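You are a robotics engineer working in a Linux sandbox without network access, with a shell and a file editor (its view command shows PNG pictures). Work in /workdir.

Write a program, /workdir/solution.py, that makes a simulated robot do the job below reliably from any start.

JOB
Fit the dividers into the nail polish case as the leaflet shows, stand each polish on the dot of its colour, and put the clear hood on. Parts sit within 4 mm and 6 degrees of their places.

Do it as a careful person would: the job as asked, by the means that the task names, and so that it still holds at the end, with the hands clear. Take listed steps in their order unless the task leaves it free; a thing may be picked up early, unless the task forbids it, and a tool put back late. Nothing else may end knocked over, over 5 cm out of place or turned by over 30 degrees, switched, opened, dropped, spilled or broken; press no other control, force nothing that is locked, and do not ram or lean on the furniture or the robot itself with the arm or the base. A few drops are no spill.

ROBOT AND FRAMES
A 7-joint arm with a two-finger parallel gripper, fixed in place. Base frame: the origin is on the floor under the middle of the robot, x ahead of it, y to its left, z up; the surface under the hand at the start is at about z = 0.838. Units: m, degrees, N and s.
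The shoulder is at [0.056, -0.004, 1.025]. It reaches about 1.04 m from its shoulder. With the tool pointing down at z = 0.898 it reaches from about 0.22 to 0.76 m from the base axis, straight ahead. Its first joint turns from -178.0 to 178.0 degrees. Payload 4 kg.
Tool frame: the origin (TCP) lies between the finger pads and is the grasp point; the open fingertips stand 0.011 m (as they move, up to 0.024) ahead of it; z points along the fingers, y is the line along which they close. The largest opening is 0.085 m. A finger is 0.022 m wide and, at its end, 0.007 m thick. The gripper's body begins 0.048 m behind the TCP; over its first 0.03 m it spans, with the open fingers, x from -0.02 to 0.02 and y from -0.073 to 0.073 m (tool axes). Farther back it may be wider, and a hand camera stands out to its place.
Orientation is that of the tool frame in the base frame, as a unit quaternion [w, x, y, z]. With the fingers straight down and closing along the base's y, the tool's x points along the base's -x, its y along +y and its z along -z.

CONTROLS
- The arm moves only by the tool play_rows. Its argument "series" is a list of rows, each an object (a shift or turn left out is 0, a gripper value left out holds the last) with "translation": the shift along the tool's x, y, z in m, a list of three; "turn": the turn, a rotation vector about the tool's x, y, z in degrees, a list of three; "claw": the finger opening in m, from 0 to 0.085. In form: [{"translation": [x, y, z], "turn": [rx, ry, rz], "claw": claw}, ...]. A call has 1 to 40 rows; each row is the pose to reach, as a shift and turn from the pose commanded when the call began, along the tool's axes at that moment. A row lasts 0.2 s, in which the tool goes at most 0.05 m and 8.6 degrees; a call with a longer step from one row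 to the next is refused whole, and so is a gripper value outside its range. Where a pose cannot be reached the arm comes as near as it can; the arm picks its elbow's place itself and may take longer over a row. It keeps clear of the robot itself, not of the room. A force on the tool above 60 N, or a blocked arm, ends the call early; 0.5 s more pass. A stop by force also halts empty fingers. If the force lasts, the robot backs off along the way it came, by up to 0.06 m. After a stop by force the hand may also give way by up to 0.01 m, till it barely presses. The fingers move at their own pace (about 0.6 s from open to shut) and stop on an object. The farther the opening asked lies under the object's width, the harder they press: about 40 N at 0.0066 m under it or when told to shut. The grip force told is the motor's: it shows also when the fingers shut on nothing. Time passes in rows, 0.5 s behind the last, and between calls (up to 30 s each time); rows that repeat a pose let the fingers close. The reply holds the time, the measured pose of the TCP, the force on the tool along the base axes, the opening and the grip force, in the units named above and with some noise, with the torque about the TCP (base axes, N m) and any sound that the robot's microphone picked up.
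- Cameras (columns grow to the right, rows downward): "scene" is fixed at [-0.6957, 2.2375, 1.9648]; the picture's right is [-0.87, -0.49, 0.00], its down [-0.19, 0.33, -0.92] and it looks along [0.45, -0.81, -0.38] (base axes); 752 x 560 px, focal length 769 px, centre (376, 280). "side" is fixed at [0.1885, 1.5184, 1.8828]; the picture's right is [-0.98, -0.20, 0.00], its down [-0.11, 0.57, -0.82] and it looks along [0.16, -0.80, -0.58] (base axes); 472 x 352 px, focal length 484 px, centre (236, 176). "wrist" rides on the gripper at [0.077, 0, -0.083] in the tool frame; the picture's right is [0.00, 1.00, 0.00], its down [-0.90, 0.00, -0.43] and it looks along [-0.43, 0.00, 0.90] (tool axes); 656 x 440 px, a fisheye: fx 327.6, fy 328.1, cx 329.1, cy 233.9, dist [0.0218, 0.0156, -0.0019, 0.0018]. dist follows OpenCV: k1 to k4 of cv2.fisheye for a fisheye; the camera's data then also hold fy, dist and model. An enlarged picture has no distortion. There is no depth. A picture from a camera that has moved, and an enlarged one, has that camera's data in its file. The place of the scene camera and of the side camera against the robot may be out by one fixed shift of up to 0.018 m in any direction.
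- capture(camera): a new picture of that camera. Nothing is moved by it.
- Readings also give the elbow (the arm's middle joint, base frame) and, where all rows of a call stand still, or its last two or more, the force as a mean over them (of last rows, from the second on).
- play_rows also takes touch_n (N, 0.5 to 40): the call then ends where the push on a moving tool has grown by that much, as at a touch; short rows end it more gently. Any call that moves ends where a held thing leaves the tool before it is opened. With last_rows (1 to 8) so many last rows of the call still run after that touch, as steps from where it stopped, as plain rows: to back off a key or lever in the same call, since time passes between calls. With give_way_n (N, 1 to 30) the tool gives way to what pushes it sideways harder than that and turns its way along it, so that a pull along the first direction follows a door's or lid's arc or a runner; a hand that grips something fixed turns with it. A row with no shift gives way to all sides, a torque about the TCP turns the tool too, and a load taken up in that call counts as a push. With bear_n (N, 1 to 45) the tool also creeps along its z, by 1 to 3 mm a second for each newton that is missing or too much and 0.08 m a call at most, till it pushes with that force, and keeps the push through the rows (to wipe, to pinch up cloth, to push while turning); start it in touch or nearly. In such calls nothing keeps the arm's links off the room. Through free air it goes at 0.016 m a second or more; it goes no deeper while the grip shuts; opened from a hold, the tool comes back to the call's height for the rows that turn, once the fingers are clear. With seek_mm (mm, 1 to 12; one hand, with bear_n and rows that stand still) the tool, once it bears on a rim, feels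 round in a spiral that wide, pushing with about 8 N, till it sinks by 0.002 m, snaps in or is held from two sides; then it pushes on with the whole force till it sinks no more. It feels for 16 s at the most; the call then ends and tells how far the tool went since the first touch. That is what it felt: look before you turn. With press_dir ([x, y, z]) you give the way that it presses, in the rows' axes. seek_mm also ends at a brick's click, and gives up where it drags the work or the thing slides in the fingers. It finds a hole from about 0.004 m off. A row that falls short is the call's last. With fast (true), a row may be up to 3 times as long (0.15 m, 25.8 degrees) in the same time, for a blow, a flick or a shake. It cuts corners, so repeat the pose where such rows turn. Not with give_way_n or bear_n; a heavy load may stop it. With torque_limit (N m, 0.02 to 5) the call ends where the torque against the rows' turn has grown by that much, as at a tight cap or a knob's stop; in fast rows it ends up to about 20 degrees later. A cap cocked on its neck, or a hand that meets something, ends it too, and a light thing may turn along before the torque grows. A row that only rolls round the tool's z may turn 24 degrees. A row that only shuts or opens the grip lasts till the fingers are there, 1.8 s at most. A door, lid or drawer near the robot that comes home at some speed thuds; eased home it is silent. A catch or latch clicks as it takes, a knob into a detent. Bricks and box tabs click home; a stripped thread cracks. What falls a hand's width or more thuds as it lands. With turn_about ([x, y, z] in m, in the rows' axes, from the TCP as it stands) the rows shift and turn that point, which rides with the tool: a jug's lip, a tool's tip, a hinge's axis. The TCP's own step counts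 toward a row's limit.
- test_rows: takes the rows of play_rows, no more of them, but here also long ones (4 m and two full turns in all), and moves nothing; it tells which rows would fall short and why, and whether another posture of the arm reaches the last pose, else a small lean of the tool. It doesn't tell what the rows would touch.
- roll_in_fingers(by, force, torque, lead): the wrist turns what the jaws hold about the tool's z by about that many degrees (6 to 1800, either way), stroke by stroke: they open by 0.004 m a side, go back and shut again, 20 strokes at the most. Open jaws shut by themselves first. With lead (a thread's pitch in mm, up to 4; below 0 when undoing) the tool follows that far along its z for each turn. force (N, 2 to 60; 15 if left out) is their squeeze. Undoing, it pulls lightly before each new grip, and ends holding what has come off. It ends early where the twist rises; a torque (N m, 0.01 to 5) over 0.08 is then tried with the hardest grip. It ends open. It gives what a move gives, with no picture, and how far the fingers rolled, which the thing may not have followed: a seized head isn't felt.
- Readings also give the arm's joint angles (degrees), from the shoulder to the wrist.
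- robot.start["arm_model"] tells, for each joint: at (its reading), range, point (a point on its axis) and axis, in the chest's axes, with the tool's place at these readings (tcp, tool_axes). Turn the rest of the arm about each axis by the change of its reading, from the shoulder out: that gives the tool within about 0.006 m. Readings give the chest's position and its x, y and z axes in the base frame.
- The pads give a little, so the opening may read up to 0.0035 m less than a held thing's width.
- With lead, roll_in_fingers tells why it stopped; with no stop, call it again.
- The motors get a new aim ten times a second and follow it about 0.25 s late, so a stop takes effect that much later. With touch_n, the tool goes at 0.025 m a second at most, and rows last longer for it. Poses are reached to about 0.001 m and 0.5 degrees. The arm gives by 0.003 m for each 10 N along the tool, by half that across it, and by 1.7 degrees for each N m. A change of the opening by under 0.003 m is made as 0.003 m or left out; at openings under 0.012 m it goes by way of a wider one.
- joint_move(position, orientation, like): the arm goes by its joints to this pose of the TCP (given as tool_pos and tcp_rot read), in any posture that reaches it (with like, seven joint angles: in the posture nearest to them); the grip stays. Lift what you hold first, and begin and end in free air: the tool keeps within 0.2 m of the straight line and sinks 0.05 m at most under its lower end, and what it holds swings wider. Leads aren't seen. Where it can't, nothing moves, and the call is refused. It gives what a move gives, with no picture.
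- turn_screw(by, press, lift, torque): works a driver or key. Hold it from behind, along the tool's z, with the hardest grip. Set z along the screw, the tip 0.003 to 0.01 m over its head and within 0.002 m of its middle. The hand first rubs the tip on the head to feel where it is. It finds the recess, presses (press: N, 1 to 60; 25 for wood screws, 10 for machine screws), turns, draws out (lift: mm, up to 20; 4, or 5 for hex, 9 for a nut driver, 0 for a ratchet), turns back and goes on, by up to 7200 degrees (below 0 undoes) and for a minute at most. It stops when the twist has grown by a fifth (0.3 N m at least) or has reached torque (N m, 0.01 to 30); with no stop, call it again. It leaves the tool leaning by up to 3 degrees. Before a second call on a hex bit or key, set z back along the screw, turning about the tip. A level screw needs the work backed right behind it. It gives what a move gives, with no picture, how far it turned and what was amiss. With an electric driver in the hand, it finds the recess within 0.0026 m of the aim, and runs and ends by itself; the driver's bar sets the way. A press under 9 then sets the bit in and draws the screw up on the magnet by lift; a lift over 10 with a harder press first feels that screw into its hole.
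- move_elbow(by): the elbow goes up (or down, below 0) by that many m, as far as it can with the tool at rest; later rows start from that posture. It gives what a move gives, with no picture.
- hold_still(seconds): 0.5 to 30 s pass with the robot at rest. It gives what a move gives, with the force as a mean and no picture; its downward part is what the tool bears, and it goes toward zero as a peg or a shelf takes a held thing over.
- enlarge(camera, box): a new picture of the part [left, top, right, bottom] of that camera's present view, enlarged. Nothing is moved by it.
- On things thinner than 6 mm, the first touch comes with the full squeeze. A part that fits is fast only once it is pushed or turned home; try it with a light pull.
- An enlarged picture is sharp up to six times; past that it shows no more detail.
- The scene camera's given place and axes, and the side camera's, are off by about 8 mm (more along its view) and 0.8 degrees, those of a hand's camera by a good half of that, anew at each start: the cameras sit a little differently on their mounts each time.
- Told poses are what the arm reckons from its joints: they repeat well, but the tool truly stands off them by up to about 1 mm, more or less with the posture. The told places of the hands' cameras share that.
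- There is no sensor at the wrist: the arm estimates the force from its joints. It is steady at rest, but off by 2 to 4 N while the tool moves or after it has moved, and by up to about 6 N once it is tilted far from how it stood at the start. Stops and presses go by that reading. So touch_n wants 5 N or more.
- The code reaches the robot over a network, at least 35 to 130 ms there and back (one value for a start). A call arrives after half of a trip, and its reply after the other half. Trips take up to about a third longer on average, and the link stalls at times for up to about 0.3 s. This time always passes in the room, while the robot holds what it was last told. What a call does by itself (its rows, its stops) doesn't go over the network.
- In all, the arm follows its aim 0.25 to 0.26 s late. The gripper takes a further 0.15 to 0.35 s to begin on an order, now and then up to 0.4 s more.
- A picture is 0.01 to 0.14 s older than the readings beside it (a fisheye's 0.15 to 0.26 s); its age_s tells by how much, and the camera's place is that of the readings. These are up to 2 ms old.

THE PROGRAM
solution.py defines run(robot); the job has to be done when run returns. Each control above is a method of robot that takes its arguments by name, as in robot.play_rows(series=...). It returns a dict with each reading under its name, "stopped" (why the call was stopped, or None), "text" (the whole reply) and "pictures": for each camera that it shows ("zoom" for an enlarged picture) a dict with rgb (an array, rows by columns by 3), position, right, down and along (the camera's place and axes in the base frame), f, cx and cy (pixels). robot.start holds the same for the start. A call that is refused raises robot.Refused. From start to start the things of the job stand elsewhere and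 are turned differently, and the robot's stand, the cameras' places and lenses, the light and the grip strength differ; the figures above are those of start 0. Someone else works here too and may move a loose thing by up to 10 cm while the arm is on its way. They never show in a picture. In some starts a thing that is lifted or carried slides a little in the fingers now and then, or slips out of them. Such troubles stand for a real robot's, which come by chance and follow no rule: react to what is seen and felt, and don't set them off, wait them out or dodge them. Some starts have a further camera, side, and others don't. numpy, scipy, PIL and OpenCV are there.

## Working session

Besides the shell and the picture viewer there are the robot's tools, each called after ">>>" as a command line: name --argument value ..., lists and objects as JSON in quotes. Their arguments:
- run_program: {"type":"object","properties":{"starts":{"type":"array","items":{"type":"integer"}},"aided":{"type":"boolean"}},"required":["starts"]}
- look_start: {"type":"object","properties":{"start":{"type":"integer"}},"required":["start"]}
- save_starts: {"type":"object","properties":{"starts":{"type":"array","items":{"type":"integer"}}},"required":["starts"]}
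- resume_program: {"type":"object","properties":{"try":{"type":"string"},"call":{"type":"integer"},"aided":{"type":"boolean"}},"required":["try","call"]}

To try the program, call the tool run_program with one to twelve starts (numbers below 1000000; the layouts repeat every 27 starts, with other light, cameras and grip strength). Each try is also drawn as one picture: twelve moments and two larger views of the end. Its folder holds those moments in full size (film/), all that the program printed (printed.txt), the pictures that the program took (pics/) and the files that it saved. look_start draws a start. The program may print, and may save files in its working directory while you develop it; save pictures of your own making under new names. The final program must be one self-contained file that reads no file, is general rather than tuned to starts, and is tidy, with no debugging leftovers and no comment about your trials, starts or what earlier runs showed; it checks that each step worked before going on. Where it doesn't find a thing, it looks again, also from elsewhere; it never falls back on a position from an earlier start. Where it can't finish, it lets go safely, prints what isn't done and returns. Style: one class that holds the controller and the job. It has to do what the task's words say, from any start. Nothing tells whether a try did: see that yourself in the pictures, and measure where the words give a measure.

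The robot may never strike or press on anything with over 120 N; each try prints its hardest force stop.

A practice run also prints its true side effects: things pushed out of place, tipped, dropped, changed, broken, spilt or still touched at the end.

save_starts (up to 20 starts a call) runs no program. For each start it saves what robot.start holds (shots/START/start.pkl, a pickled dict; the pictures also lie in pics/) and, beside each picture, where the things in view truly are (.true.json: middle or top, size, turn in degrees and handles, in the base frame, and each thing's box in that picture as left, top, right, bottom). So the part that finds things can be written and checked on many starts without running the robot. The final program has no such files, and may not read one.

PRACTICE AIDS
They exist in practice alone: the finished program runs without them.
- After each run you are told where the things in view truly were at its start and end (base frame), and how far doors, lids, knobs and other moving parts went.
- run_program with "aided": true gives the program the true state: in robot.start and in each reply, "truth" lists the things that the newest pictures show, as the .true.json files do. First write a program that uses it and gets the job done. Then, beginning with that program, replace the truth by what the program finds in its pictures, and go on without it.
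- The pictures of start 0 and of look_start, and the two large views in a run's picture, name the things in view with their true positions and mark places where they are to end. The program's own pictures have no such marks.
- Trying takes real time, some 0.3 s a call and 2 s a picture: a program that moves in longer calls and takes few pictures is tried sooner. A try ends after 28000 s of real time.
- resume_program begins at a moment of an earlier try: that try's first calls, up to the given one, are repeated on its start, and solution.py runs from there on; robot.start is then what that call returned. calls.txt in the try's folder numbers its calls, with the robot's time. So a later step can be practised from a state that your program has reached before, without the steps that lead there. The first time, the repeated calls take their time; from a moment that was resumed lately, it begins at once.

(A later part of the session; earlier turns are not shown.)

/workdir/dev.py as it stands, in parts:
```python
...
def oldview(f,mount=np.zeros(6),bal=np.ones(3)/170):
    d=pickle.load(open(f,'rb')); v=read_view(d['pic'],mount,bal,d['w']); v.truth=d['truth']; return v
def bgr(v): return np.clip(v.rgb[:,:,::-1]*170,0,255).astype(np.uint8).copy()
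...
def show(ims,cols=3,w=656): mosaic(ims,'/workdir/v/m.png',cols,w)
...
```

```bash
cd /workdir && cat src/c_find.py src/d_room.py src/e_arm.py
```

```text
# ------------------------------------------------------------------ finding things

def patch(half, count, middle=(0.0, 0.0)):
    xs, ys = (np.linspace(-h, h, n) + m for h, n, m in zip(half, count, middle))
    return corners(xs, ys, (0.0,))[:, :2]


def border(half, count=5):
    points = patch(half, (count, count))
    return points[np.any(abs(points) >= np.array(half) - 1e-9, axis=1)]


def outline_of(name):
    if name in DOTS:
        return polish_outline
    if name in LENGTH:
        return lambda eye: divider_outline(eye, name)
    return hood_outline if name == 'hood' else case_outline


def cues_of(name):
    outline = outline_of(name)
    if name in DOTS:
        return [(outline, name, 1.0), (outline, 'edges', 0.6)]
    if name == 'hood':
        return [(outline, 'tint', 1.0), (outline, 'edges', 0.4), (knob_outline, 'edges', 0.6)]
    return [(outline, 'edges', 1.0)] + [(dots_outline, 'light', 1.0)] * (name == 'case')


def nearest_views(views, point, count):
    showing = [view for view in views if sample(view.clear, project(view, point[None]))[0] > 0.99]
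    return sorted(showing, key=lambda view: np.linalg.norm(view.place - point))[:count]


def find_case(views, centre, reach):
    pattern = [(colour, FLOOR, PITCH * np.array([DOTS[colour]]), 0.1) for colour in DOTS]
    pattern += [('white', FLOOR + WALL, border(RIM - 0.002), 0.5), ('dark', FLOOR + WALL, border(RIM - 0.002), -0.3),
                ('dark', FLOOR, border(BASE - 0.003), 0.3), ('dark', FLOOR, patch(PITCH * 1.5, (4, 4)) * 0.9, 0.3)]
    found = []
    for score, x, y, yaw in scan(views, pattern, centre, reach, np.radians(np.arange(0, 360, 3)), 2, 0.003):
        frame, support = fit(nearest_views(views, np.array([x, y, FLOOR]), 4), flat_pose(x, y, FLOOR, yaw),
                             cues_of('case'), [3, 3, 0.01, 0.01, 0.01, 2.5])
        found.append((score * support, frame))
    return sorted(found, key=lambda item: -item[0])


def find_row(views, case):
    """A frame on the line of the two boards, level with the case, with x toward the hood."""
    pattern = [('wood', BOARD, patch((0.11, 0.075), (6, 5), (-0.24, 0)), 1.0),
               ('wood', BOARD, patch((0.05, 0.075), (4, 5), (0.17, 0)), 0.7),
               ('wood', BOARD, patch((0.25, 0.11), (8, 2)), -0.7),
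               ('tint', BOARD + 0.04, patch((0.04, 0.05), (3, 3), (0.33, 0)), 0.5)]
    _, x, y, yaw = scan(views, pattern, case[:3, 3], 0.1, np.radians(np.arange(0, 360, 3)), 1, 0.006)[0]
    row = flat_pose(x, y, COUNTER, yaw)
    return shifted(row, row[:3, 0] * (row[:3, 0] @ (case[:3, 3] - row[:3, 3])))


def find_hood(views, centre, reach):
    top = BOARD + HOOD[2]
    pattern = [('brass', BOARD + KNOB_TOP - 0.006, patch((0.006, 0.006), (3, 3)), 0.6),
               ('brass', BOARD + KNOB_TOP - 0.006, border((0.025, 0.025), 3), -0.6),
               ('tint', top, border(HOOD[:2] - 0.006, 6), 2.0), ('tint', top, border(HOOD[:2] + 0.008, 6), -1.5),
               ('tint', top, patch((0.04, 0.04), (2, 2)), 0.5)]
    found = []
    for _, x, y, yaw in scan(views, pattern, centre, reach, np.radians(np.arange(0, 180, 3)), 3, 0.003):
        near = nearest_views(views, np.array([x, y, top]), 3)
        for turn in (0, np.pi / 2):
            frame, support = fit(near, flat_pose(x, y, BOARD, yaw + turn), cues_of('hood'), [4, 4, 3, 0.3, 0.3, 3])
            found.append((support * ramp(contrast(near, frame, knob_outline, 'brass', 0.002), -0.3, 0.3), frame))
    return sorted(found, key=lambda item: -item[0])


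def find_dividers(views, kind, centre, reach, count):
    half = LENGTH[kind] / 2
    pattern = [(kind, BOARD + height, patch((half - 0.004, 0), (12, 1)), 0.5) for height in (0.02, 0.03)]
    pattern += [(kind, BOARD + 0.032, patch((half - 0.004, 0.014), (8, 2)), -0.8),
                (kind, BOARD + 0.03, patch((half + 0.006, 0), (2, 1)), -0.2)]
    found = []
    for _, x, y, yaw in scan(views, pattern, centre, reach, np.radians(np.arange(0, 180, 2)), count):
        near = nearest_views(views, np.array([x, y, BOARD]), 3)
        frame, support = fit(near, flat_pose(x, y, BOARD, yaw), cues_of(kind), [4, 3, 0.5, 2, 0.1, 2])
        found.append((support * ramp(contrast(near, frame, outline_of(kind), kind, 0.002), -0.1, 0.4), frame))
    return sorted(found, key=lambda item: -item[0])


def lying_polish(middle, angle, ground=COUNTER):
    """The pose of a bottle that lies with its body's middle at this place, its cap toward the angle."""
    return pose(level(middle, ground + 0.0147) - 0.016 * heading(angle), along(heading(angle)))


def find_polish(views, colour, centre, reach, count, ground=COUNTER):
    step = 0.003
    grid = plan_grid(centre[:2] - reach - 0.03, centre[:2] + reach + 0.03, step)
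    paint = blur(plan_map(views, colour, grid, ground + 0.02), 0.005 / step)
    wide = cv2.morphologyEx(paint, cv2.MORPH_OPEN, cv2.getStructuringElement(cv2.MORPH_ELLIPSE, (17, 17)))
    blobs = blur(paint - wide, 0.005 / step)[10:-10, 10:-10]
    found = []
    for j, i in peaks(blobs, count, int(0.04 / step)):
        spot = level(grid[j + 10, i + 10], ground + 0.02)
        near = nearest_views(views, spot, 4)
        if blobs[j, i] < max(0.25 * blobs.max(), 0.03) or not near:
            continue

        def merit(frame):
            return contrast(near, frame, polish_outline, colour, 0.004)

        standing = [pose(level(spot, ground + 0.006), np.eye(3))]
        lying = [lying_polish(spot - 0.004 * heading(angle), angle, ground) for angle in np.radians(np.arange(0, 360, 20))]
        for guesses in (standing, lying):
            guess = max(guesses, key=merit)
            for stride in (0.007, 0.004):
                guess = max((shifted(guess, stride * way) for way in corners((0, -1, 1), (0, -1, 1), (0,))), key=merit)
            frame, support = fit(near, guess, cues_of(colour), [3, 3, 4, 9, 9, 0.01])
            found.append((support * contrast(near, frame, polish_outline, colour), frame))
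    return sorted(found, key=lambda item: -item[0])


# ------------------------------------------------------------------ free space

def foot_points(view, z):
    """Where each pixel's ray meets the plane at z."""
    rows, columns = view.clear.shape
    x, y = np.meshgrid((np.arange(columns) - view.cx) / view.fx, (np.arange(rows) - view.cy) / view.fy)
    depth = np.ones_like(x)
    if view.dist is not None:
        angle = radius = np.maximum(np.hypot(x, y), 1e-9)
        for _ in range(4):
            angle = radius / np.polyval([*view.dist[::-1], 1.0], angle ** 2)
        depth = radius / np.tan(angle)
    rays = np.stack([x, y, depth], -1) @ view.axes.T
    return view.place[:2] + rays[..., :2] * (z - view.place[2]) / np.minimum(rays[..., 2:], -1e-3)


def grid_lookup(image, grid, points):
    return sample(image.astype(np.float32), (points[..., :2] - grid[0, 0, :2]) / (grid[0, 1, 0] - grid[0, 0, 0]))


def tidied(mask, operation, size):
    return cv2.morphologyEx(mask.astype(np.uint8), operation, np.ones((size, size), np.uint8)) > 0


def mark_ground(views, centre, reach, helpers=()):
    """Mark where each view shows the bare counter: there its grain agrees with that in another view."""
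    grid = plan_grid(centre[:2] - reach, centre[:2] + reach, 0.0015)
    others, grains = [*views, *helpers], []
    for view in others:
        pixels = project(view, grid + COUNTER * UP)
        flat = sample(blur(layer(view, 'edges')[..., 0], view.fx / 700), pixels)
        grain = blur(flat, 0.7) - blur(flat, 2.5)
        grain /= np.sqrt(blur(grain * grain, 2.0)) + 0.004
        dx, dy = cv2.Sobel(grain, -1, 1, 0), cv2.Sobel(grain, -1, 0, 1)
        xx, xy, yy = blur(dx * dx, 3.0), blur(dx * dy, 3.0), blur(dy * dy, 3.0)
        grains.append(grain * (np.hypot(xx - yy, 2 * xy) < 0.85 * (xx + yy)) * (sample(view.clear, pixels) > 0.99))
    for view, grain in zip(views, grains):
        match = np.zeros_like(grain)
        for other, other_grain in zip(others, grains):
            if np.linalg.norm(view.place - other.place) > 0.03:
                match = np.maximum(match, blur(grain * other_grain, 3.0))
        bare = tidied(tidied(match > 0.4, cv2.MORPH_OPEN, 7), cv2.MORPH_CLOSE, 7)
        view.ground = grid_lookup(bare, grid, foot_points(view, COUNTER)) * ramp(layer(view, 'hsv')[..., 1], 0.35, 0.25)
        view.layers = {}


def kind_of(name):
    return name.split()[0]


def solids(name):
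    """A thing as boxes (low, high, 0) and rounded rods (end, end, radius) in its own axes."""
    kind = kind_of(name)
    if kind in DOTS:
        return [(0.011 * UP, 0.021 * UP, 0.0155), (0.035 * UP, 0.066 * UP, 0.0085)]
    if kind in LENGTH:
        half = np.array([LENGTH[kind], PLATE]) / 2
        return [(level(-half, 0.0), level(half, WALL), 0)]
    if kind == 'hood':
        return [(level(-HOOD, 0.0), HOOD, 0), (HOOD[2] * UP, (KNOB_TOP - 0.008) * UP, KNOB + 0.001)]
    inner = RIM - PLATE
    walls = [(-RIM, [-inner[0], RIM[1]]), ([inner[0], -RIM[1]], RIM), (-RIM, [RIM[0], -inner[1]]), ([-RIM[0], inner[1]], RIM)]
    return [(level(-BASE, -0.012), level(BASE, 0.0), 0)] + [(level(a, 0.0), level(b, WALL), 0) for a, b in walls]


def distance_to(name, frame, points):
    local, gaps = carry(np.linalg.inv(frame), points), []
    for low, high, radius in solids(name):
        beyond = np.maximum(low - local, local - high)
        gaps.append(np.linalg.norm(np.maximum(beyond, 0), axis=-1) + np.minimum(beyond.max(-1), 0) - radius)
    return np.min(gaps, 0)


def bounds(name, margin=0.0):
    parts = solids(name)
    low, high = np.min([a - r for a, _, r in parts], 0), np.max([b + r for _, b, r in parts], 0)
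    return corners(*zip(low - margin, high + margin))


def thing_balls(name):
    """A thing as balls (x, y, z, radius) in its own axes."""
    balls = []
    for low, high, radius in solids(name):
        spans = [np.linspace(a, b, 1 + int((b - a) / 0.03) + (b - a > 0.005)) if radius else
                 np.linspace(a + 0.002, b - 0.002, 1 + int((b - a) / 0.025)) for a, b in zip(low, high)]
        balls += [[*point, radius or 0.002] for point in corners(*spans)]
    return np.array(balls)


def hand_balls(opening):
    """The gripper, its camera and the wrist as balls (x, y, z, radius) in the tool's axes."""
    y, tip = opening / 2, reach_of_tips(opening)
    pivot = np.array([0.007, y + 0.0255, tip - 0.051, 0.008])
    knee = np.array([0.008, 0.0555 + 0.08 * opening, -0.064 - 0.28 * opening, 0.009])
    quarter = [[0.0095, y + 0.0015, tip - 0.0015, 0.0015], [0.0095, y + 0.006, tip - 0.0015, 0.0015],
               *([0.006, y + 0.003 + back / 7, tip - back, 0.005] for back in np.arange(0.006, 0.04, 0.008)),
               [0.005, y + 0.013, tip - 0.043, 0.008], [0.012, y + 0.007, tip - 0.046, 0.008],
               pivot, (pivot + knee) / 2, knee, [0.012, 0.02, -0.072, 0.014]]
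    middle = [[0, 0.014, -0.098, 0.03], [0.082, 0.008, -0.094, 0.024], [0.062, 0.024, -0.165, 0.027]]
    single = [[0.05, 0, -0.112, 0.02], [-0.043, 0, -0.107, 0.023],
              *([0, 0, -back, 0.045] for back in (0.135, 0.17, 0.21, 0.26, 0.31))]
    return np.vstack([np.array(quarter) * [i, j, 1, 1] for i in (-1, 1) for j in (-1, 1)]
                     + [np.array(middle) * [1, j, 1, 1] for j in (-1, 1)] + [single])


def new_room(row):
    """An unexplored map of the space over the counter. Its near side and its top count as free."""
    step = 0.006
    ends = carry(row, corners((-0.7, 0.6), (-0.32, 0.32), (0,)))
    grid = plan_grid(ends.min(0), ends.max(0), step)
    heights = COUNTER + step * np.arange(2, 54)
    back = (grid - row[:3, 3]) @ row[:3, 1] * np.sign(row[:3, 1] @ (row[:3, 3] - SHOULDER))
    near = (back < -0.19) | (np.linalg.norm(grid[..., :2] - SHOULDER[:2], axis=-1) < 0.36)
    return Record(step=step, grid=grid, heights=heights, free=near | (back < 0.17) & (heights[:, None, None] > 1.125),
                  counter=np.zeros(near.shape, bool), board=np.zeros(near.shape, bool), gaps=None)


def carve(room, views, things):
    """Free the space through which the views see the counter, a board or a thing of the job."""
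    grid = room.grid
    boards = tidied(plan_map(views, 'wood', grid, BOARD) > 0.45, cv2.MORPH_OPEN, 3)
    room.board |= tidied(tidied(boards, cv2.MORPH_CLOSE, 9), cv2.MORPH_OPEN, 9)
    for view in views:
        room.counter |= sample(view.ground, project(view, grid + COUNTER * UP)) > 0.5
        lowest = np.where(view.ground > 0.5, COUNTER, 9).astype(np.float32)
        lowest[(layer(view, 'wood') > 0.5) & (grid_lookup(room.board, grid, foot_points(view, BOARD)) > 0.5)] = COUNTER
        for name, frame in things.items():
            box = carry(frame, bounds(name))
            inside = np.zeros(lowest.shape, np.uint8)
            cv2.fillConvexPoly(inside, cv2.convexHull(np.clip(project(view, box), -2e4, 2e4).astype(np.int32)), 1)
            inside = (inside > 0) & (layer(view, name) > 0.5 if name in DOTS else True)
            lowest[inside] = np.minimum(lowest[inside], box[:, 2].max())
        lowest[view.clear < 0.5] = 9
        lowest = cv2.morphologyEx(lowest, cv2.MORPH_OPEN, np.ones((5, 5), np.uint8))
        for k, z in enumerate(room.heights):
            room.free[k] |= sample(9 - lowest, project(view, grid + z * UP)) > 9 - z
    for k, z in enumerate(room.heights[room.heights < 0.96]):
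        room.free[k] |= room.board
        for name, frame in things.items():
            spot = np.linalg.norm(grid[..., :2] - frame[:2, 3], axis=-1) < 0.13
            gap = distance_to(name, frame, grid[spot] + z * UP)
            room.free[k][spot] |= gap < (0.014 if name in DOTS else 0.025)
            if name == 'case':
                room.free[k][spot] |= np.all(abs(carry(np.linalg.inv(frame), grid[spot])[:, :2]) < BASE, 1)
    labels, _ = ndimage.label(~room.free)
    solid = (np.bincount(labels.ravel()) > 60)[labels] & ~room.free
    room.gaps = room.step * (ndimage.distance_transform_edt(~solid) - ndimage.distance_transform_edt(solid)).astype(np.float32)


def room_at(room, things, balls):
    """The room that each ball has. Surfaces that are known well count as farther off than they are."""
    points = balls[..., :3]
    gap = points[..., 2] - COUNTER + 0.008
    if room is not None and room.gaps is not None:
        index = (points - level(room.grid[0, 0], room.heights[0])) / room.step
        gap = gap - 0.008 * (grid_lookup(room.board, room.grid, points) > 0.3)
        gap = np.minimum(gap, ndimage.map_coordinates(room.gaps, np.moveaxis(index[..., ::-1], -1, 0), order=1, mode='nearest'))
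    for name, frame in things.items():
        close = np.linalg.norm(points - frame[:3, 3], axis=-1) < (0.13 if name in DOTS else 0.2)
        gap[close] = np.minimum(gap[close], distance_to(name, frame, points[close]) + 0.004)
    return gap - balls[..., 3]


# ------------------------------------------------------------------ the arm

SHOULDER = np.array([0.06, 0.0, 1.025])
UPPER_ARM, FOREARM, HAND = 0.421, 0.3145, 0.3095


def joints_for(tool):
    """The joint angles, in degrees, that reach a pose with the elbow up."""
    wrist = tool[:3, 3] - HAND * tool[:3, 2] - SHOULDER
    bend = np.arccos(np.clip((wrist @ wrist - UPPER_ARM ** 2 - FOREARM ** 2) / (2 * UPPER_ARM * FOREARM), -1, 1))
    lift = (np.arctan2(np.hypot(*wrist[:2]), wrist[2])
            - np.arctan2(FOREARM * np.sin(bend), UPPER_ARM + FOREARM * np.cos(bend)))
    rest = (spin(azimuth(wrist) * UP) @ spin([0.0, lift + bend, 0.0])).T @ tool[:3, :3] * [-1, -1, 1]
    return np.degrees([azimuth(wrist), lift, 0.0, bend, -np.arctan2(rest[1, 2], rest[0, 2]),
                       np.arccos(np.clip(rest[2, 2], -1, 1)), -np.arctan2(rest[2, 1], -rest[2, 0])])


def slack(tool):
    """How many degrees the nearest joint keeps from an awkward angle; below 0 the pose is out of reach."""
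    first, _, _, elbow, roll, wrist, twist = joints_for(tool)
    return min(150 - abs(first), elbow - 16, 140 - elbow, 120 - abs(roll), wrist - 14, 113 - wrist, 166 - abs(twist))


def straight(start, end, step=0.04, turn=7.0):
    change = turn_of(start[:3, :3].T @ end[:3, :3])
    shift = end[:3, 3] - start[:3, 3]
    count = int(max(np.linalg.norm(shift) / step, np.degrees(np.linalg.norm(change)) / turn)) + 1
    return [pose(start[:3, 3] + part * shift, start[:3, :3] @ spin(part * change))
            for part in np.arange(1, count + 1) / count]


def swung(start, end, step=0.04):
    """Poses round the arm's base from start to end, on which the last joint never has to wrap."""
    def terms(tool):
        offset = tool[:3, 3] - SHOULDER
        return np.array([azimuth(offset), np.hypot(*offset[:2]), offset[2], joints_for(tool)[6],
                         *(tool[:3, 2] @ spin(azimuth(offset) * UP))])

    first, last = terms(start), terms(end)
    marks = [start]
    for part in np.arange(1, 60) / 60:
        angle, radius, height, twist, *way = first + part * (last - first)
        tool = pose(SHOULDER + radius * heading(angle) + height * UP, spin(angle * UP) @ along(unit(np.array(way))))
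        marks.append(nudged(tool, [0, 0, 0, 0, 0, np.radians(joints_for(tool)[6] - twist)]))
    marks.append(end)
    effort = np.cumsum([max(np.linalg.norm(b[:3, 3] - a[:3, 3]) / step,
                            np.degrees(np.linalg.norm(turn_of(a[:3, :3].T @ b[:3, :3]))) / 7.0)
                        for a, b in zip(marks, marks[1:])])
    count = int(effort[-1]) + 1
    poses = []
    for at in np.interp(np.arange(1, count + 1) / count * effort[-1], [0, *effort], np.arange(61))[:-1]:
        a, b = marks[int(at)], marks[int(at) + 1]
        poses.append(pose(a[:3, 3] + at % 1 * (b[:3, 3] - a[:3, 3]),
                          a[:3, :3] @ spin(at % 1 * turn_of(a[:3, :3].T @ b[:3, :3]))))
    return poses + [end]


def eye_pose(place, yaw, lean):
    """The tool's pose that puts the camera at a place; yaw counts from the arm's own direction."""
    axes = hand_axes(azimuth(place - SHOULDER) + np.radians(yaw), np.radians(lean))
    return pose(place - axes @ CAMERA, axes)
```

```bash
cd /workdir && cat x1.py x1b.py dev.py mk.py tr.py t8.py
```

```text
import pickle
class Fitter:
    def __init__(self, robot):
        self.robot = robot
        self.mount, self.balance = np.zeros(6), np.ones(3) / 170
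        self.lens = robot.start['pictures']['wrist']
        self.take(robot.start); self.aimed=self.tool
        self.n=0
        self.logf=open('log.txt','w')
    def log(self,*a):
        print(*a,file=self.logf,flush=True)
    def take(self, reply):
        w, x, y, z = reply['tcp_rot']
        self.tool = pose(reply['tool_pos'], Rotation.from_quat([x, y, z, w]).as_matrix())
        self.opening, self.joints = reply['grip_width'], np.array(reply['joint angles'])
        self.force = np.array(reply.get('mean force', reply['contact_force']))
        self.last=reply
        return reply['stopped']
    def play(self, poses, claw=None, **options):
        while poses:
            rows=[]
            for target in poses[:40]:
                change = np.linalg.inv(self.aimed) @ target
                turn = np.degrees(turn_of(change[:3, :3]))
                rows.append({'translation': change[:3, 3].tolist(), 'turn': turn.tolist()})
                if claw is not None: rows[-1]['claw']=float(claw)
                if np.linalg.norm(turn)>150: break
            stop=self.take(self.robot.play_rows(series=rows, **options))
            e=np.linalg.inv(target)@self.tool
            self.aimed=self.tool if stop else nudged(target,0.25*np.r_[e[:3,3],turn_of(e[:3,:3])])
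            self.log('play',len(rows),'to',(target[:3,3]*1e3).round(1),'err',((self.tool[:3,3]-target[:3,3])*1e3).round(2),np.degrees(target[:3,:3]@turn_of(e[:3,:3])).round(2),'F',self.force,self.last['torque'],'w',self.opening,self.last['grip_force'],'q',self.joints.round(),stop or '')
            if stop: return stop
            poses=poses[len(rows):]
    def glide(self,target,step=0.04,claw=None,hold=0,**o):
        return self.play(straight(self.aimed,target,step)+[target]*hold,claw,**o)
    def swing(self,target,claw=None,hold=1):
        return self.play(swung(self.tool,target)+[target]*hold,claw)
    def grip(self,w):
        return self.play([self.aimed]*3,w)
    def rearrange(self,target):
        x,y,z,w=Rotation.from_matrix(target[:3,:3]).as_quat()
        self.take(self.robot.joint_move(position=target[:3,3].tolist(),orientation=[w,x,y,z],like=joints_for(target).tolist())); self.aimed=self.tool
    def keep(self,pic,tag):
        cv2.imwrite('%02d%s.png'%(self.n,tag),pic['rgb'][:,:,::-1])
        pickle.dump({'pic':pic,'tool':self.tool,'truth':self.truth,'w':self.opening,'mount':self.mount,'bal':self.balance},open('%02d%s.pkl'%(self.n,tag),'wb')); self.n+=1
    def look(self,tag=''):
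        r=self.robot.capture(camera='wrist'); self.truth=r.get('truth')
        self.keep(r['pictures']['wrist'],tag)
        return read_view(r['pictures']['wrist'],self.mount,self.balance,self.opening)
    def zoom(self,points,tag=''):
        eye=nudged(self.tool@pose(CAMERA,CAMERA_AXES),self.mount)
        L=self.lens
        px=project(Record(place=eye[:3,3],axes=eye[:3,:3],fx=L['f'],fy=L['fy'],cx=L['cx'],cy=L['cy'],dist=np.array(L['dist'])),points)
        lo=np.clip(px.min(0)-6,0,[600,390]); hi=np.clip(px.max(0)+6,lo+40,[656,440])
        r=self.robot.enlarge(camera='wrist',box=[int(lo[0]),int(lo[1]),int(hi[0]),int(hi[1])]); self.truth=r.get('truth')
        self.keep(r['pictures']['zoom'],tag)
        return read_view(r['pictures']['zoom'],self.mount,self.balance,self.opening)
    def tr(self,name,near=None):
        c=[t for t in self.last['truth'] if t['name']==name]
        if near is not None: c.sort(key=lambda t:np.linalg.norm(np.array(t['centre'][:2])-near[:2]))
        return c[0]
    def setup(self):
        t=self.tr('nail polish case'); self.case=flat_pose(*t['centre'][:2],FLOOR,np.radians(t['yaw']))
        c=self.case[:3,3]
        self.rearrange(eye_pose(level(c-0.1*unit(level(c-SHOULDER,0)),1.27),0,20))
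        raw=self.look('w').rgb.reshape(-1,3)*170; self.balance=1/np.median(raw[raw.min(1)>90],0)
        views=[]
        for yaw,lean,d,up,side in [(-90,0,.25,12,18),(-90,10,.28,18,-18),(0,15,.28,18,-22),(0,15,.26,14,22),(90,10,.28,18,18),(90,0,.25,12,-18)]:
            R=hand_axes(azimuth(c-SHOULDER)+np.radians(yaw),np.radians(lean))
            a=R@Rotation.from_euler('yx',[up,side],degrees=True).apply(CAMERA_AXES[:,2])
            self.swing(pose(c-a*d-R@CAMERA,R),hold=2)
            views.append(self.zoom(carry(self.case,corners((-.075,.075),(-.066,.066),(0,WALL))),'c'))
        self.mount,self.case=calibrate(views,self.case,self.mount)
        self.log('mount',(self.mount[:3]*1e3).round(2),np.degrees(self.mount[3:]).round(2),'case',fmt(self.case),t)
def fmt(f): return '%s yaw %.2f tilt %s'%((f[:3,3]*1e3).round(2),np.degrees(azimuth(f[:3,0])),np.degrees(np.cross(UP,f[:3,2])[:2]).round(2))
def run(robot):
    s=Fitter(robot); s.setup()
    t=s.tr('long grey divider',s.case[:3,3]); kind='grey'
    out=lambda e:divider_outline(e,kind)
    d=flat_pose(*t['centre'][:2],BOARD,np.radians(t['yaw']))
    if d[:3,0]@(d[:3,3]-SHOULDER)<0: d=nudged(d,[0,0,0,0,0,np.pi])
    g=lambda d,h:pose(d[:3,3]+(WALL+0.007+h)*UP,hand_axes(azimuth(d[:3,0])))
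    s.swing(g(d,0.10),0.06,hold=2)
    box=corners((-.07,.07),(-.03,.03),(0,WALL))
    v=s.zoom(carry(d,box),'d')
    d,sup=fit([v],d,[(out,'edges',1.0)],[2,2,.05,1,.05,1.5]); s.log('div',fmt(d),sup,t)
    s.glide(g(d,0.03),claw=0.018)
    s.glide(g(d,0.0),step=0.01,hold=1)
    s.grip(0.0)
    held=np.linalg.inv(s.tool)@d; s.log('held',fmt(held))
    s.glide(shifted(s.tool,0.05*UP),step=0.01,hold=1)
    box=corners((.0,.07),(-.02,.02),(0,WALL))
    s.zoom(carry(s.tool@held,box),'up')
    seat=nudged(s.case,[0,0.02,0,0,0,0]); flip=0
    if joints_for(seat@np.linalg.inv(held))[6]**2>joints_for(nudged(seat,[0,0,0,0,0,np.pi])@np.linalg.inv(held))[6]**2: seat=nudged(seat,[0,0,0,0,0,np.pi]); flip=np.pi
    at=lambda h:shifted(seat,h*UP)@np.linalg.inv(held)
    s.swing(at(0.06))
    s.glide(at(WALL+0.004),step=0.01,hold=2)

    for dx,dy,dr in [(0,0,0),(0,1,0),(0,-1.5,0),(0,2,0),(0,-3,0),(1,0,0),(-1.5,0,0),(2,0,0),(-3,0,0),(0,0,1),(0,0,-2),(0,0,0)]:
        v=s.zoom(carry(s.case,corners((-.06,.06),(-.055,.055),(0,0))),'hov')
        c2,sup=fit([v],s.case,[(dots_outline,'light',1.)],[2,2,.01,.01,.01,1.5])
        s.log('case moved',fmt(np.linalg.inv(s.case)@c2),sup); s.case=c2
        seat=nudged(nudged(s.case,[0,.02,0,0,0,flip]),[dx/1e3,dy/1e3,0,0,0,np.radians(dr)])
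        s.log('TRY',dx,dy,dr)
        s.glide(at(WALL+0.003),step=0.01,hold=1)
        stop=s.glide(at(WALL-0.009),step=0.0015,hold=2,touch_n=7)
        s.log('depth',fmt(np.linalg.inv(nudged(s.case,[0,.02,0,0,0,flip]))@s.tool@held))
        s.glide(at(WALL+0.006),step=0.004,hold=2)
    s.glide(at(WALL+0.003),step=0.01,hold=1)
    s.glide(at(-0.002),step=0.002,hold=2,touch_n=7)
    s.log('depth',fmt(np.linalg.inv(nudged(s.case,[0,.02,0,0,0,flip]))@s.tool@held))
    s.grip(0.014)
    s.glide(shifted(s.aimed,0.1*UP),step=0.01,hold=1)
    s.look('end')
import pickle,glob,os,sys,time
import numpy as np, cv2
src=''.join(open(f).read() for f in sorted(glob.glob('/workdir/src/*.py')))
open('/workdir/sol.py','w').write(src)
sys.path.insert(0,'/workdir')
from sol import *
import sol
def oldview(f,mount=np.zeros(6),bal=np.ones(3)/170):
    d=pickle.load(open(f,'rb')); v=read_view(d['pic'],mount,bal,d['w']); v.truth=d['truth']; return v
def bgr(v): return np.clip(v.rgb[:,:,::-1]*170,0,255).astype(np.uint8).copy()
def draw(im,v,frame,outline,col=(0,255,255),k=1):
    _,px,t,n=edge_probe(v,frame,outline)
    for p,tt in zip(px,t): cv2.line(im,tuple((((p-tt*.7+.5)*k-.5)*16).astype(int)),tuple((((p+tt*.7+.5)*k-.5)*16).astype(int)),col,1,cv2.LINE_AA,4)
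    return im
from mos import mosaic
def show(ims,cols=3,w=656): mosaic(ims,'/workdir/v/m.png',cols,w)
def g8(a,lo=0,hi=1): return cv2.cvtColor((np.clip((a-lo)/(hi-lo),0,1)*255).astype(np.uint8),cv2.COLOR_GRAY2BGR)
def lv(f,mount=None):
    d=pickle.load(open(f,'rb')); v=read_view(d['pic'],d['mount'] if mount is None else mount,d['bal'],d['w']); v.truth=d['truth']; v.d=d; return v
def fmt(f): return '%s yaw %.2f tilt %s'%((f[:3,3]*1e3).round(2),np.degrees(azimuth(f[:3,0])),np.degrees(np.cross(UP,f[:3,2])[:2]).round(2))
def big(v,k=1.5): return cv2.resize(bgr(v),None,fx=k,fy=k,interpolation=cv2.INTER_CUBIC)
def tframe(t,z=None): return flat_pose(*t['centre'][:2],t['foot_top_z'][0] if z is None else z,np.radians(t['yaw']))
def tget(v,name): return [t for t in v.truth if t['name']==name]
import glob,sys
src=''.join(open(f).read() for f in sorted(glob.glob('/workdir/src/*.py')))
open('/workdir/solution.py','w').write(src+''.join(open(f).read() for f in sys.argv[1:]))
import json,glob
def truth(i):
    out=[]
    for f in sorted(glob.glob(f'/workdir/shots/{i}/pics/*.true.json')):
        for t in json.load(open(f))['things']:
            if not any(t['name']==o['name'] and t.get('centre')==o.get('centre') for o in out): out.append(t)
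    return out
from dev import *
def axis_err(f,t):
    c=f[:3,3]+.036*f[:3,2]; return '%s tilt %.0f/%d'%(((c-t['centre'])*1e3).round(1),tilt_of(f),t['tilt'])
def roomim(room,things,k=3):
    solid=room.gaps<0; h=np.where(solid.any(0),room.heights[len(room.heights)-1-np.argmax(solid[::-1],0)],COUNTER)
    im=cv2.applyColorMap((ramp(h,COUNTER,1.16)*255).astype(np.uint8),cv2.COLORMAP_TURBO)
    im[room.board&~solid.any(0)]=(80,140,180); im[room.counter&~room.board&~solid.any(0)]=(90,90,90)
    im=cv2.resize(im,None,fx=k,fy=k,interpolation=cv2.INTER_NEAREST)
    for n,f in things.items():
        p=(carry(f,bounds(n))[:,:2]-room.grid[0,0,:2])/room.step*k+k/2
        cv2.polylines(im,[cv2.convexHull(p.astype(np.int32))],True,(255,255,255),1)
    return im[::-1]
if __name__=='__main__':
  ims=[]
  for st in (4,17,24,19):
    D=f'runs/007_start{st}/'; m,bal,case=pickle.load(open(D+'cal.pk','rb'))
    S=[oldview(D+f's{i}.pkl',m,bal) for i in range(10)]
    row=find_row(S[:1],case)
    t=time.time(); mark_ground(S,case[:3,3],.65); print('ground',time.time()-t)
    things={'case':case,'hood':find_hood(S,carry(row,np.array([.3,0,0])),.2)[0][1]}
    for k in LENGTH:
        r=find_dividers(S,k,carry(row,np.array([.2,0,0])),.17,5); things[k+' 1']=r[0][1]; things[k+' 2']=r[1][1]; print(k,[round(float(s),2) for s,f in r])
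    for c in DOTS:
        t=time.time(); r=find_polish(S,c,carry(row,np.array([-.2,0,0])),.33,5); things[c]=r[0][1]
        if c=='white' or tilt_of(r[0][1])>20 or r[0][0]<.3: print('  %-7s'%c,axis_err(r[0][1],tget(S[5],c+' nail polish')[0]),[round(s,2) for s,f in r[:5]],round(time.time()-t,1))
    t=time.time(); room=new_room(row); carve(room,S,things); print('carve',time.time()-t,room.free.shape)
    pickle.dump((room,things,row),open(D+'room.pk','wb'))
    ims.append(roomim(room,things,4))
  show(ims,2,900)
```

View /workdir/start0/pics/000_side.png

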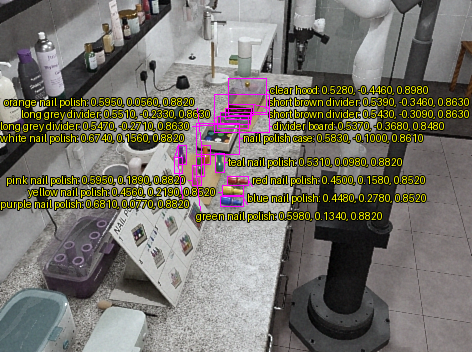

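```bash
cd /workdir && ls runs runs/007_start4 && cat mos.py && python3 - <<'E'
from dev import *
D='runs/007_start4/'; m,bal,case=pickle.load(open(D+'cal.pk','rb'))
S=[oldview(D+f's{i}.pkl',m,bal) for i in range(10)]
show([bgr(v) for v in S[:9]],3,656)
for t in S[5].truth: print(t)
E
```

```text
runs:
003_start6
004_start8
005_start8
006_start8
007_start17
007_start19
007_start24
007_start4
008_start0
008_start12
008_start17
009_start0
009_start17

runs/007_start4:
c0.pkl
c0.png
c1.pkl
c1.png
c2.pkl
c2.png
c3.pkl
c3.png
c4.pkl
c4.png
c5.pkl
c5.png
cal.pk
calls.txt
cw0.pkl
cw0.png
film
film.png
pics
printed.txt
room.pk
s0.pkl
s0.png
s1.pkl
s1.png
s2.pkl
s2.png
s3.pkl
s3.png
s4.pkl
s4.png
s5.pkl
s5.png
s6.pkl
s6.png
s7.pkl
s7.png
s8.pkl
s8.png
s9.pkl
s9.png
solution.py
import sys,cv2,numpy as np
def mosaic(files,out,cols=2,w=656,label=True):
    ims=[]
    for f in files:
        im=cv2.imread(f) if isinstance(f,str) else f
        im=cv2.resize(im,(w,int(im.shape[0]*w/im.shape[1])),interpolation=cv2.INTER_CUBIC)
        if label and isinstance(f,str): cv2.putText(im,f.split('/')[-1][:-4],(5,18),0,0.55,(0,255,255),2)
        ims.append(im)
    h=max(i.shape[0] for i in ims)
    ims=[np.pad(i,((0,h-i.shape[0]),(0,0),(0,0))) for i in ims]
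    while len(ims)%cols: ims.append(ims[0]*0)
    cv2.imwrite(out,np.vstack([np.hstack(ims[r:r+cols]) for r in range(0,len(ims),cols)]))
if __name__=='__main__':
    mosaic(sys.argv[3:],'/workdir/v/m.png',int(sys.argv[1]),int(sys.argv[2]))
{'name': 'nail polish case', 'centre': [0.453, 0.339, 0.861], 'size': [0.156, 0.138, 0.046], 'yaw': -51.0, 'tilt': 0, 'foot_top_z': [0.838, 0.884]}
{'name': 'long grey divider', 'centre': [0.607, 0.291, 0.863], 'size': [0.133, 0.004, 0.034], 'yaw': 46.0, 'tilt': 0, 'foot_top_z': [0.846, 0.88]}
{'name': 'short brown divider', 'centre': [0.662, 0.238, 0.863], 'size': [0.115, 0.004, 0.034], 'yaw': 46.0, 'tilt': 0, 'foot_top_z': [0.846, 0.88]}
{'name': 'long grey divider', 'centre': [0.635, 0.265, 0.863], 'size': [0.133, 0.004, 0.034], 'yaw': 46.0, 'tilt': 0, 'foot_top_z': [0.846, 0.88]}
{'name': 'short brown divider', 'centre': [0.689, 0.212, 0.863], 'size': [0.115, 0.004, 0.034], 'yaw': 46.0, 'tilt': 0, 'foot_top_z': [0.846, 0.88]}
{'name': 'blue nail polish', 'centre': [0.215, 0.564, 0.882], 'size': [0.03, 0.03, 0.072], 'yaw': -151.0, 'tilt': 0, 'foot_top_z': [0.846, 0.918]}
{'name': 'yellow nail polish', 'centre': [0.313, 0.602, 0.882], 'size': [0.03, 0.03, 0.072], 'yaw': 39.0, 'tilt': 0, 'foot_top_z': [0.846, 0.918]}
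{'name': 'pink nail polish', 'centre': [0.429, 0.542, 0.882], 'size': [0.03, 0.03, 0.072], 'yaw': -154.0, 'tilt': 0, 'foot_top_z': [0.846, 0.918]}
{'name': 'teal nail polish', 'centre': [0.371, 0.58, 0.882], 'size': [0.03, 0.03, 0.072], 'yaw': 106.0, 'tilt': 0, 'foot_top_z': [0.846, 0.918]}
{'name': 'red nail polish', 'centre': [0.303, 0.527, 0.882], 'size': [0.03, 0.03, 0.072], 'yaw': 120.0, 'tilt': 0, 'foot_top_z': [0.846, 0.918]}
{'name': 'white nail polish', 'centre': [0.211, 0.7, 0.882], 'size': [0.03, 0.03, 0.072], 'yaw': 66.0, 'tilt': 0, 'foot_top_z': [0.846, 0.918]}
{'name': 'purple nail polish', 'centre': [0.274, 0.479, 0.882], 'size': [0.03, 0.03, 0.072], 'yaw': -94.0, 'tilt': 0, 'foot_top_z': [0.846, 0.918]}
{'name': 'orange nail polish', 'centre': [0.402, 0.491, 0.882], 'size': [0.03, 0.03, 0.072], 'yaw': -11.0, 'tilt': 0, 'foot_top_z': [0.846, 0.918]}
{'name': 'green nail polish', 'centre': [0.324, 0.749, 0.852], 'size': [0.03, 0.03, 0.072], 'yaw': 139.0, 'tilt': 91, 'foot_top_z': [0.835, 0.87]}
{'name': 'clear hood', 'centre': [0.761, 0.142, 0.898], 'size': [0.151, 0.133, 0.104], 'yaw': -44.0, 'tilt': 0, 'foot_top_z': [0.846, 0.95]}
{'name': 'polish board', 'centre': [0.283, 0.573, 0.842], 'size': [0.29, 0.17, 0.008], 'yaw': -45.0, 'tilt': 0, 'foot_top_z': [0.838, 0.846]}
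```

View /workdir/v/m.png

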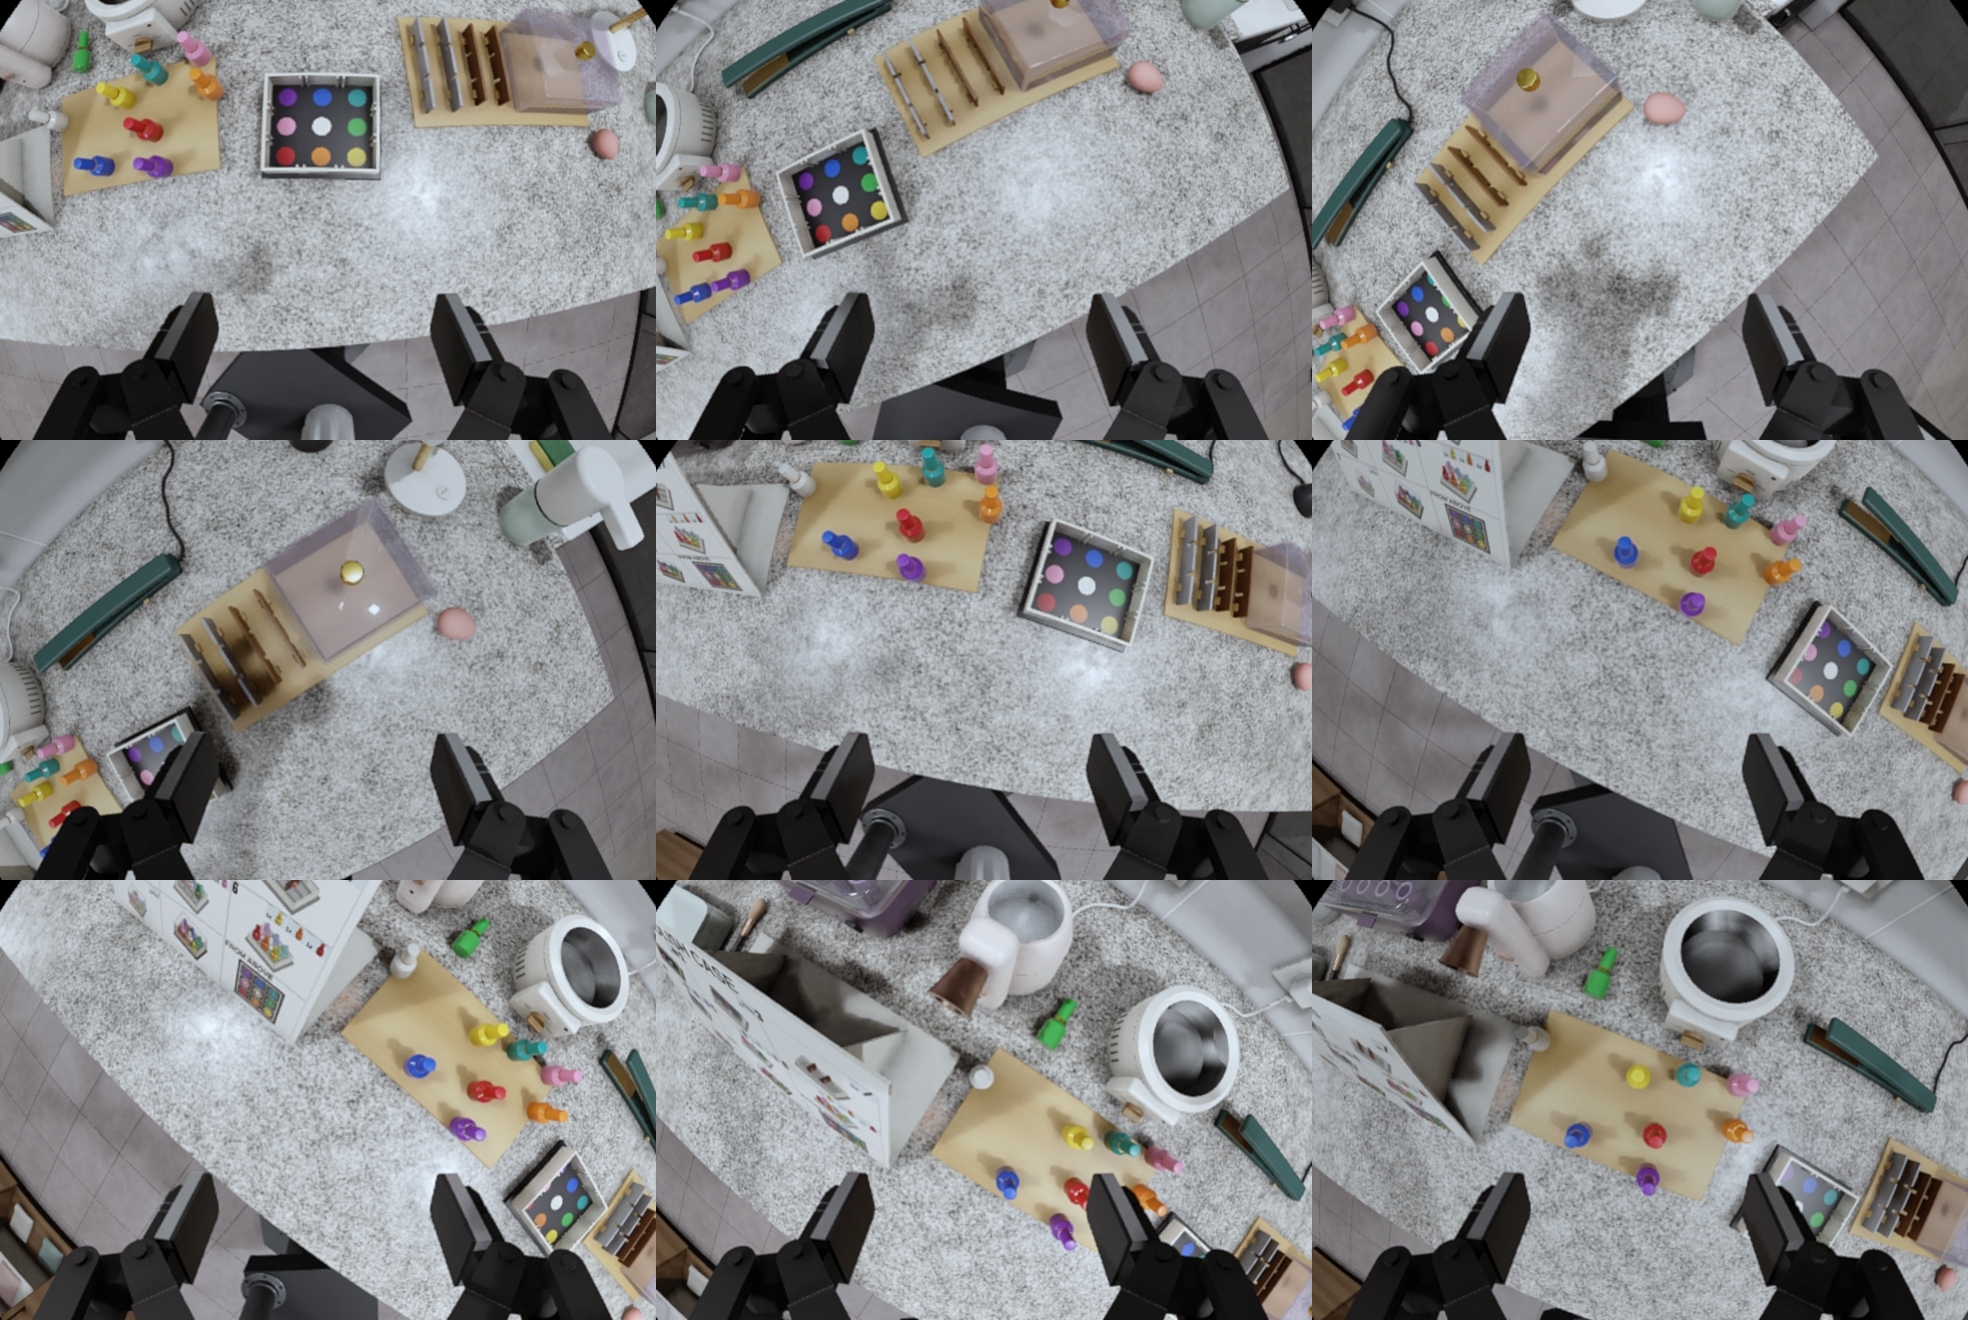

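```bash
cd /workdir && ls runs/009_start0/pics | head -20; cat runs/009_start0/pics/001*.json | head -40; head -12 runs/009_start0/calls.txt | cut -c1-300; df -h . | tail -1; du -sh runs; cat runs/007_start4/solution.py | tail -60
```

```text
000_scene.json
000_scene.png
000_side.json
000_side.png
000_wrist.json
000_wrist.png
003_wrist.json
003_wrist.png
005_zoom.json
005_zoom.png
008_zoom.json
008_zoom.png
010_zoom.json
010_zoom.png
013_zoom.json
013_zoom.png
015_zoom.json
015_zoom.png
018_zoom.json
018_zoom.png
1 7.4 s joint_move
2 7.5 s capture
3 11.3 s play_rows
4 11.4 s enlarge
5 13.5 s play_rows
6 13.5 s enlarge
7 17.2 s play_rows
8 17.2 s enlarge
9 19.4 s play_rows
10 19.5 s enlarge
11 23.1 s play_rows
12 23.2 s enlarge
/dev/vda        252G  2.3G   79G   3% /
675M	runs
                row={'translation':(s.R.T@(pk-s.p)).tolist(),'turn':np.degrees(Rot.from_matrix(s.R.T@Rk).as_rotvec()).tolist()}
                if claw is not None: row['claw']=claw
                ser.append(row)
            rep=s.take(s.r.play_rows(series=ser,**kw))
            if rep['stopped']: print('STOP',rep['stopped']); break
        print('go',np.round(p,4),'err mm',np.round((s.p-p)*1e3,1),'deg',np.round(np.degrees(Rot.from_matrix(s.R@R.T).as_rotvec()),2),'F',rep['contact_force'],'w',rep['grip_width'],rep['grip_force'],'q',rep['joint angles'],'t',rep['t'],list(rep.get('pictures',{})))
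        return rep
    def snap(s,name,cam='wrist',box=None):
        rep=s.r.capture(camera=cam) if box is None else s.r.enlarge(camera=cam,box=box)
        pic=list(rep['pictures'].values())[0]
        cv2.imwrite(name+'.png',pic['rgb'][:,:,::-1])
        pickle.dump({'pic':pic,'p':s.p,'R':s.R,'truth':rep.get('truth'),'w':s.last.get('grip_width')},open(name+'.pkl','wb'))
        return rep
def project(pic,P):
    R=np.column_stack([pic['right'],pic['down'],pic['along']]); c=(np.atleast_2d(P)-pic['position'])@R
    if pic.get('model')=='fisheye':
        r=np.hypot(c[:,0],c[:,1]); th=np.arctan2(r,c[:,2]); k=pic['dist']
        d=th*(1+k[0]*th**2+k[1]*th**4+k[2]*th**6+k[3]*th**8)/np.maximum(r,1e-12)
        return np.column_stack([pic['f']*c[:,0]*d+pic['cx'],pic['fy']*c[:,1]*d+pic['cy']])
    return np.column_stack([pic['f']*c[:,0]/c[:,2]+pic['cx'],pic['f']*c[:,1]/c[:,2]+pic['cy']])
CAM=np.array([0.077,0,-0.083]); AX=np.array([-0.43,0,0.903])
def joints(p,R):
    sh=np.array([0.06,0,1.025]); w=p-0.3095*R[:,2]-sh
    az=np.arctan2(w[1],w[0]); r=np.hypot(w[0],w[1]); d=np.hypot(r,w[2]); a,b=0.421,0.3145
    q4=np.arccos(np.clip((d*d-a*a-b*b)/(2*a*b),-1,1)); q2=np.arctan2(r,w[2])-np.arctan2(b*np.sin(q4),a+b*np.cos(q4))
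    M=Rot.from_euler('ZY',[az,q2+q4]).as_matrix().T@R@np.diag([-1,-1,1.])
    e=Rot.from_matrix(M).as_euler('ZYZ')
    return np.degrees([az,q2,0,q4,-e[0],e[1],-e[2]])
def campose(C,yaw,tilt):
    R=down(yaw,tilt); return np.array(C)-R@CAM,R
def run(robot):
    b=B(robot)
    T={}
    for t in robot.start['truth']: T.setdefault(t['name'],[]).append(t)
    c=np.array(T['nail polish case'][0]['centre']); c[2]=0.85
    A=0 if c[1]<0.2 else 45
    u=np.array([np.cos(np.radians(A)),np.sin(np.radians(A)),0]); v=np.array([-u[1],u[0],0])
    az=lambda P:np.degrees(np.arctan2(P[1],P[0]-.06))
    def jm(p,R):
        q=Rot.from_matrix(R).as_quat(); like=joints(p,R)
        b.take(robot.joint_move(position=list(p),orientation=[q[3],q[0],q[1],q[2]],like=list(like))); print('jm',like.round(),b.last['joint angles'])
    def view(name,C):
        for tilt in (20,25,30,35,40,45,50,55,60):
            p,R=campose(C,az(C),tilt); q=joints(p,R)
            if q[3]>25 and q[5]<105: break
        print(name,tilt,q.round()); b.go(p,R,hold=1); b.snap(name)
    C=c-0.1*u; C[2]=1.27
    jm(*campose(C,az(C),20))
    def pose(P,yaw,tilt,d,up=6,side=0):
        R=down(yaw,tilt)
        a=R@Rot.from_euler('yx',[up,side],degrees=True).apply(AX)
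        return np.array(P)-a*d-R@CAM,R
    for i,(yaw,tilt,d,up,side) in enumerate([(-90,0,.25,12,18),(-90,10,.28,18,-18),(0,15,.28,18,-22),(0,15,.26,14,22),(90,10,.28,18,18),(90,0,.25,12,-18)]):
        b.go(*pose(c,yaw+az(c),tilt,d,up,side),hold=2)
        w=project(b.snap('cw%d'%i)['pictures']['wrist'],c)[0] if i==0 else project(dict(position=b.p+b.R@CAM,right=b.R[:,1],down=b.R@[-.903,0,-.43],along=b.R@AX,f=327.6,fy=328.1,cx=329.1,cy=233.9,model='fisheye',dist=[0.0218, 0.0156, -0.0019, 0.0018]),c)[0]
        b.snap('c%d'%i,'wrist',[int(max(0,w[0]-110)),int(max(0,w[1]-110)),int(min(656,w[0]+110)),int(min(440,w[1]+110))])
    b.go(b.p+[0,0,.1])
    for i,(du,dv) in enumerate([(-.1,0),(-.1,-.17),(-.1,-.35),(.03,-.3),(-.1,.12),(-.1,.26),(-.1,.40),(.08,.42),(.08,.28),(.08,.14)]):
        C=c+du*u+dv*v; C[2]=1.27
        view('s%d'%i,C)cat: 'runs/009_start0/pics/001*.json': No such file or directory
```

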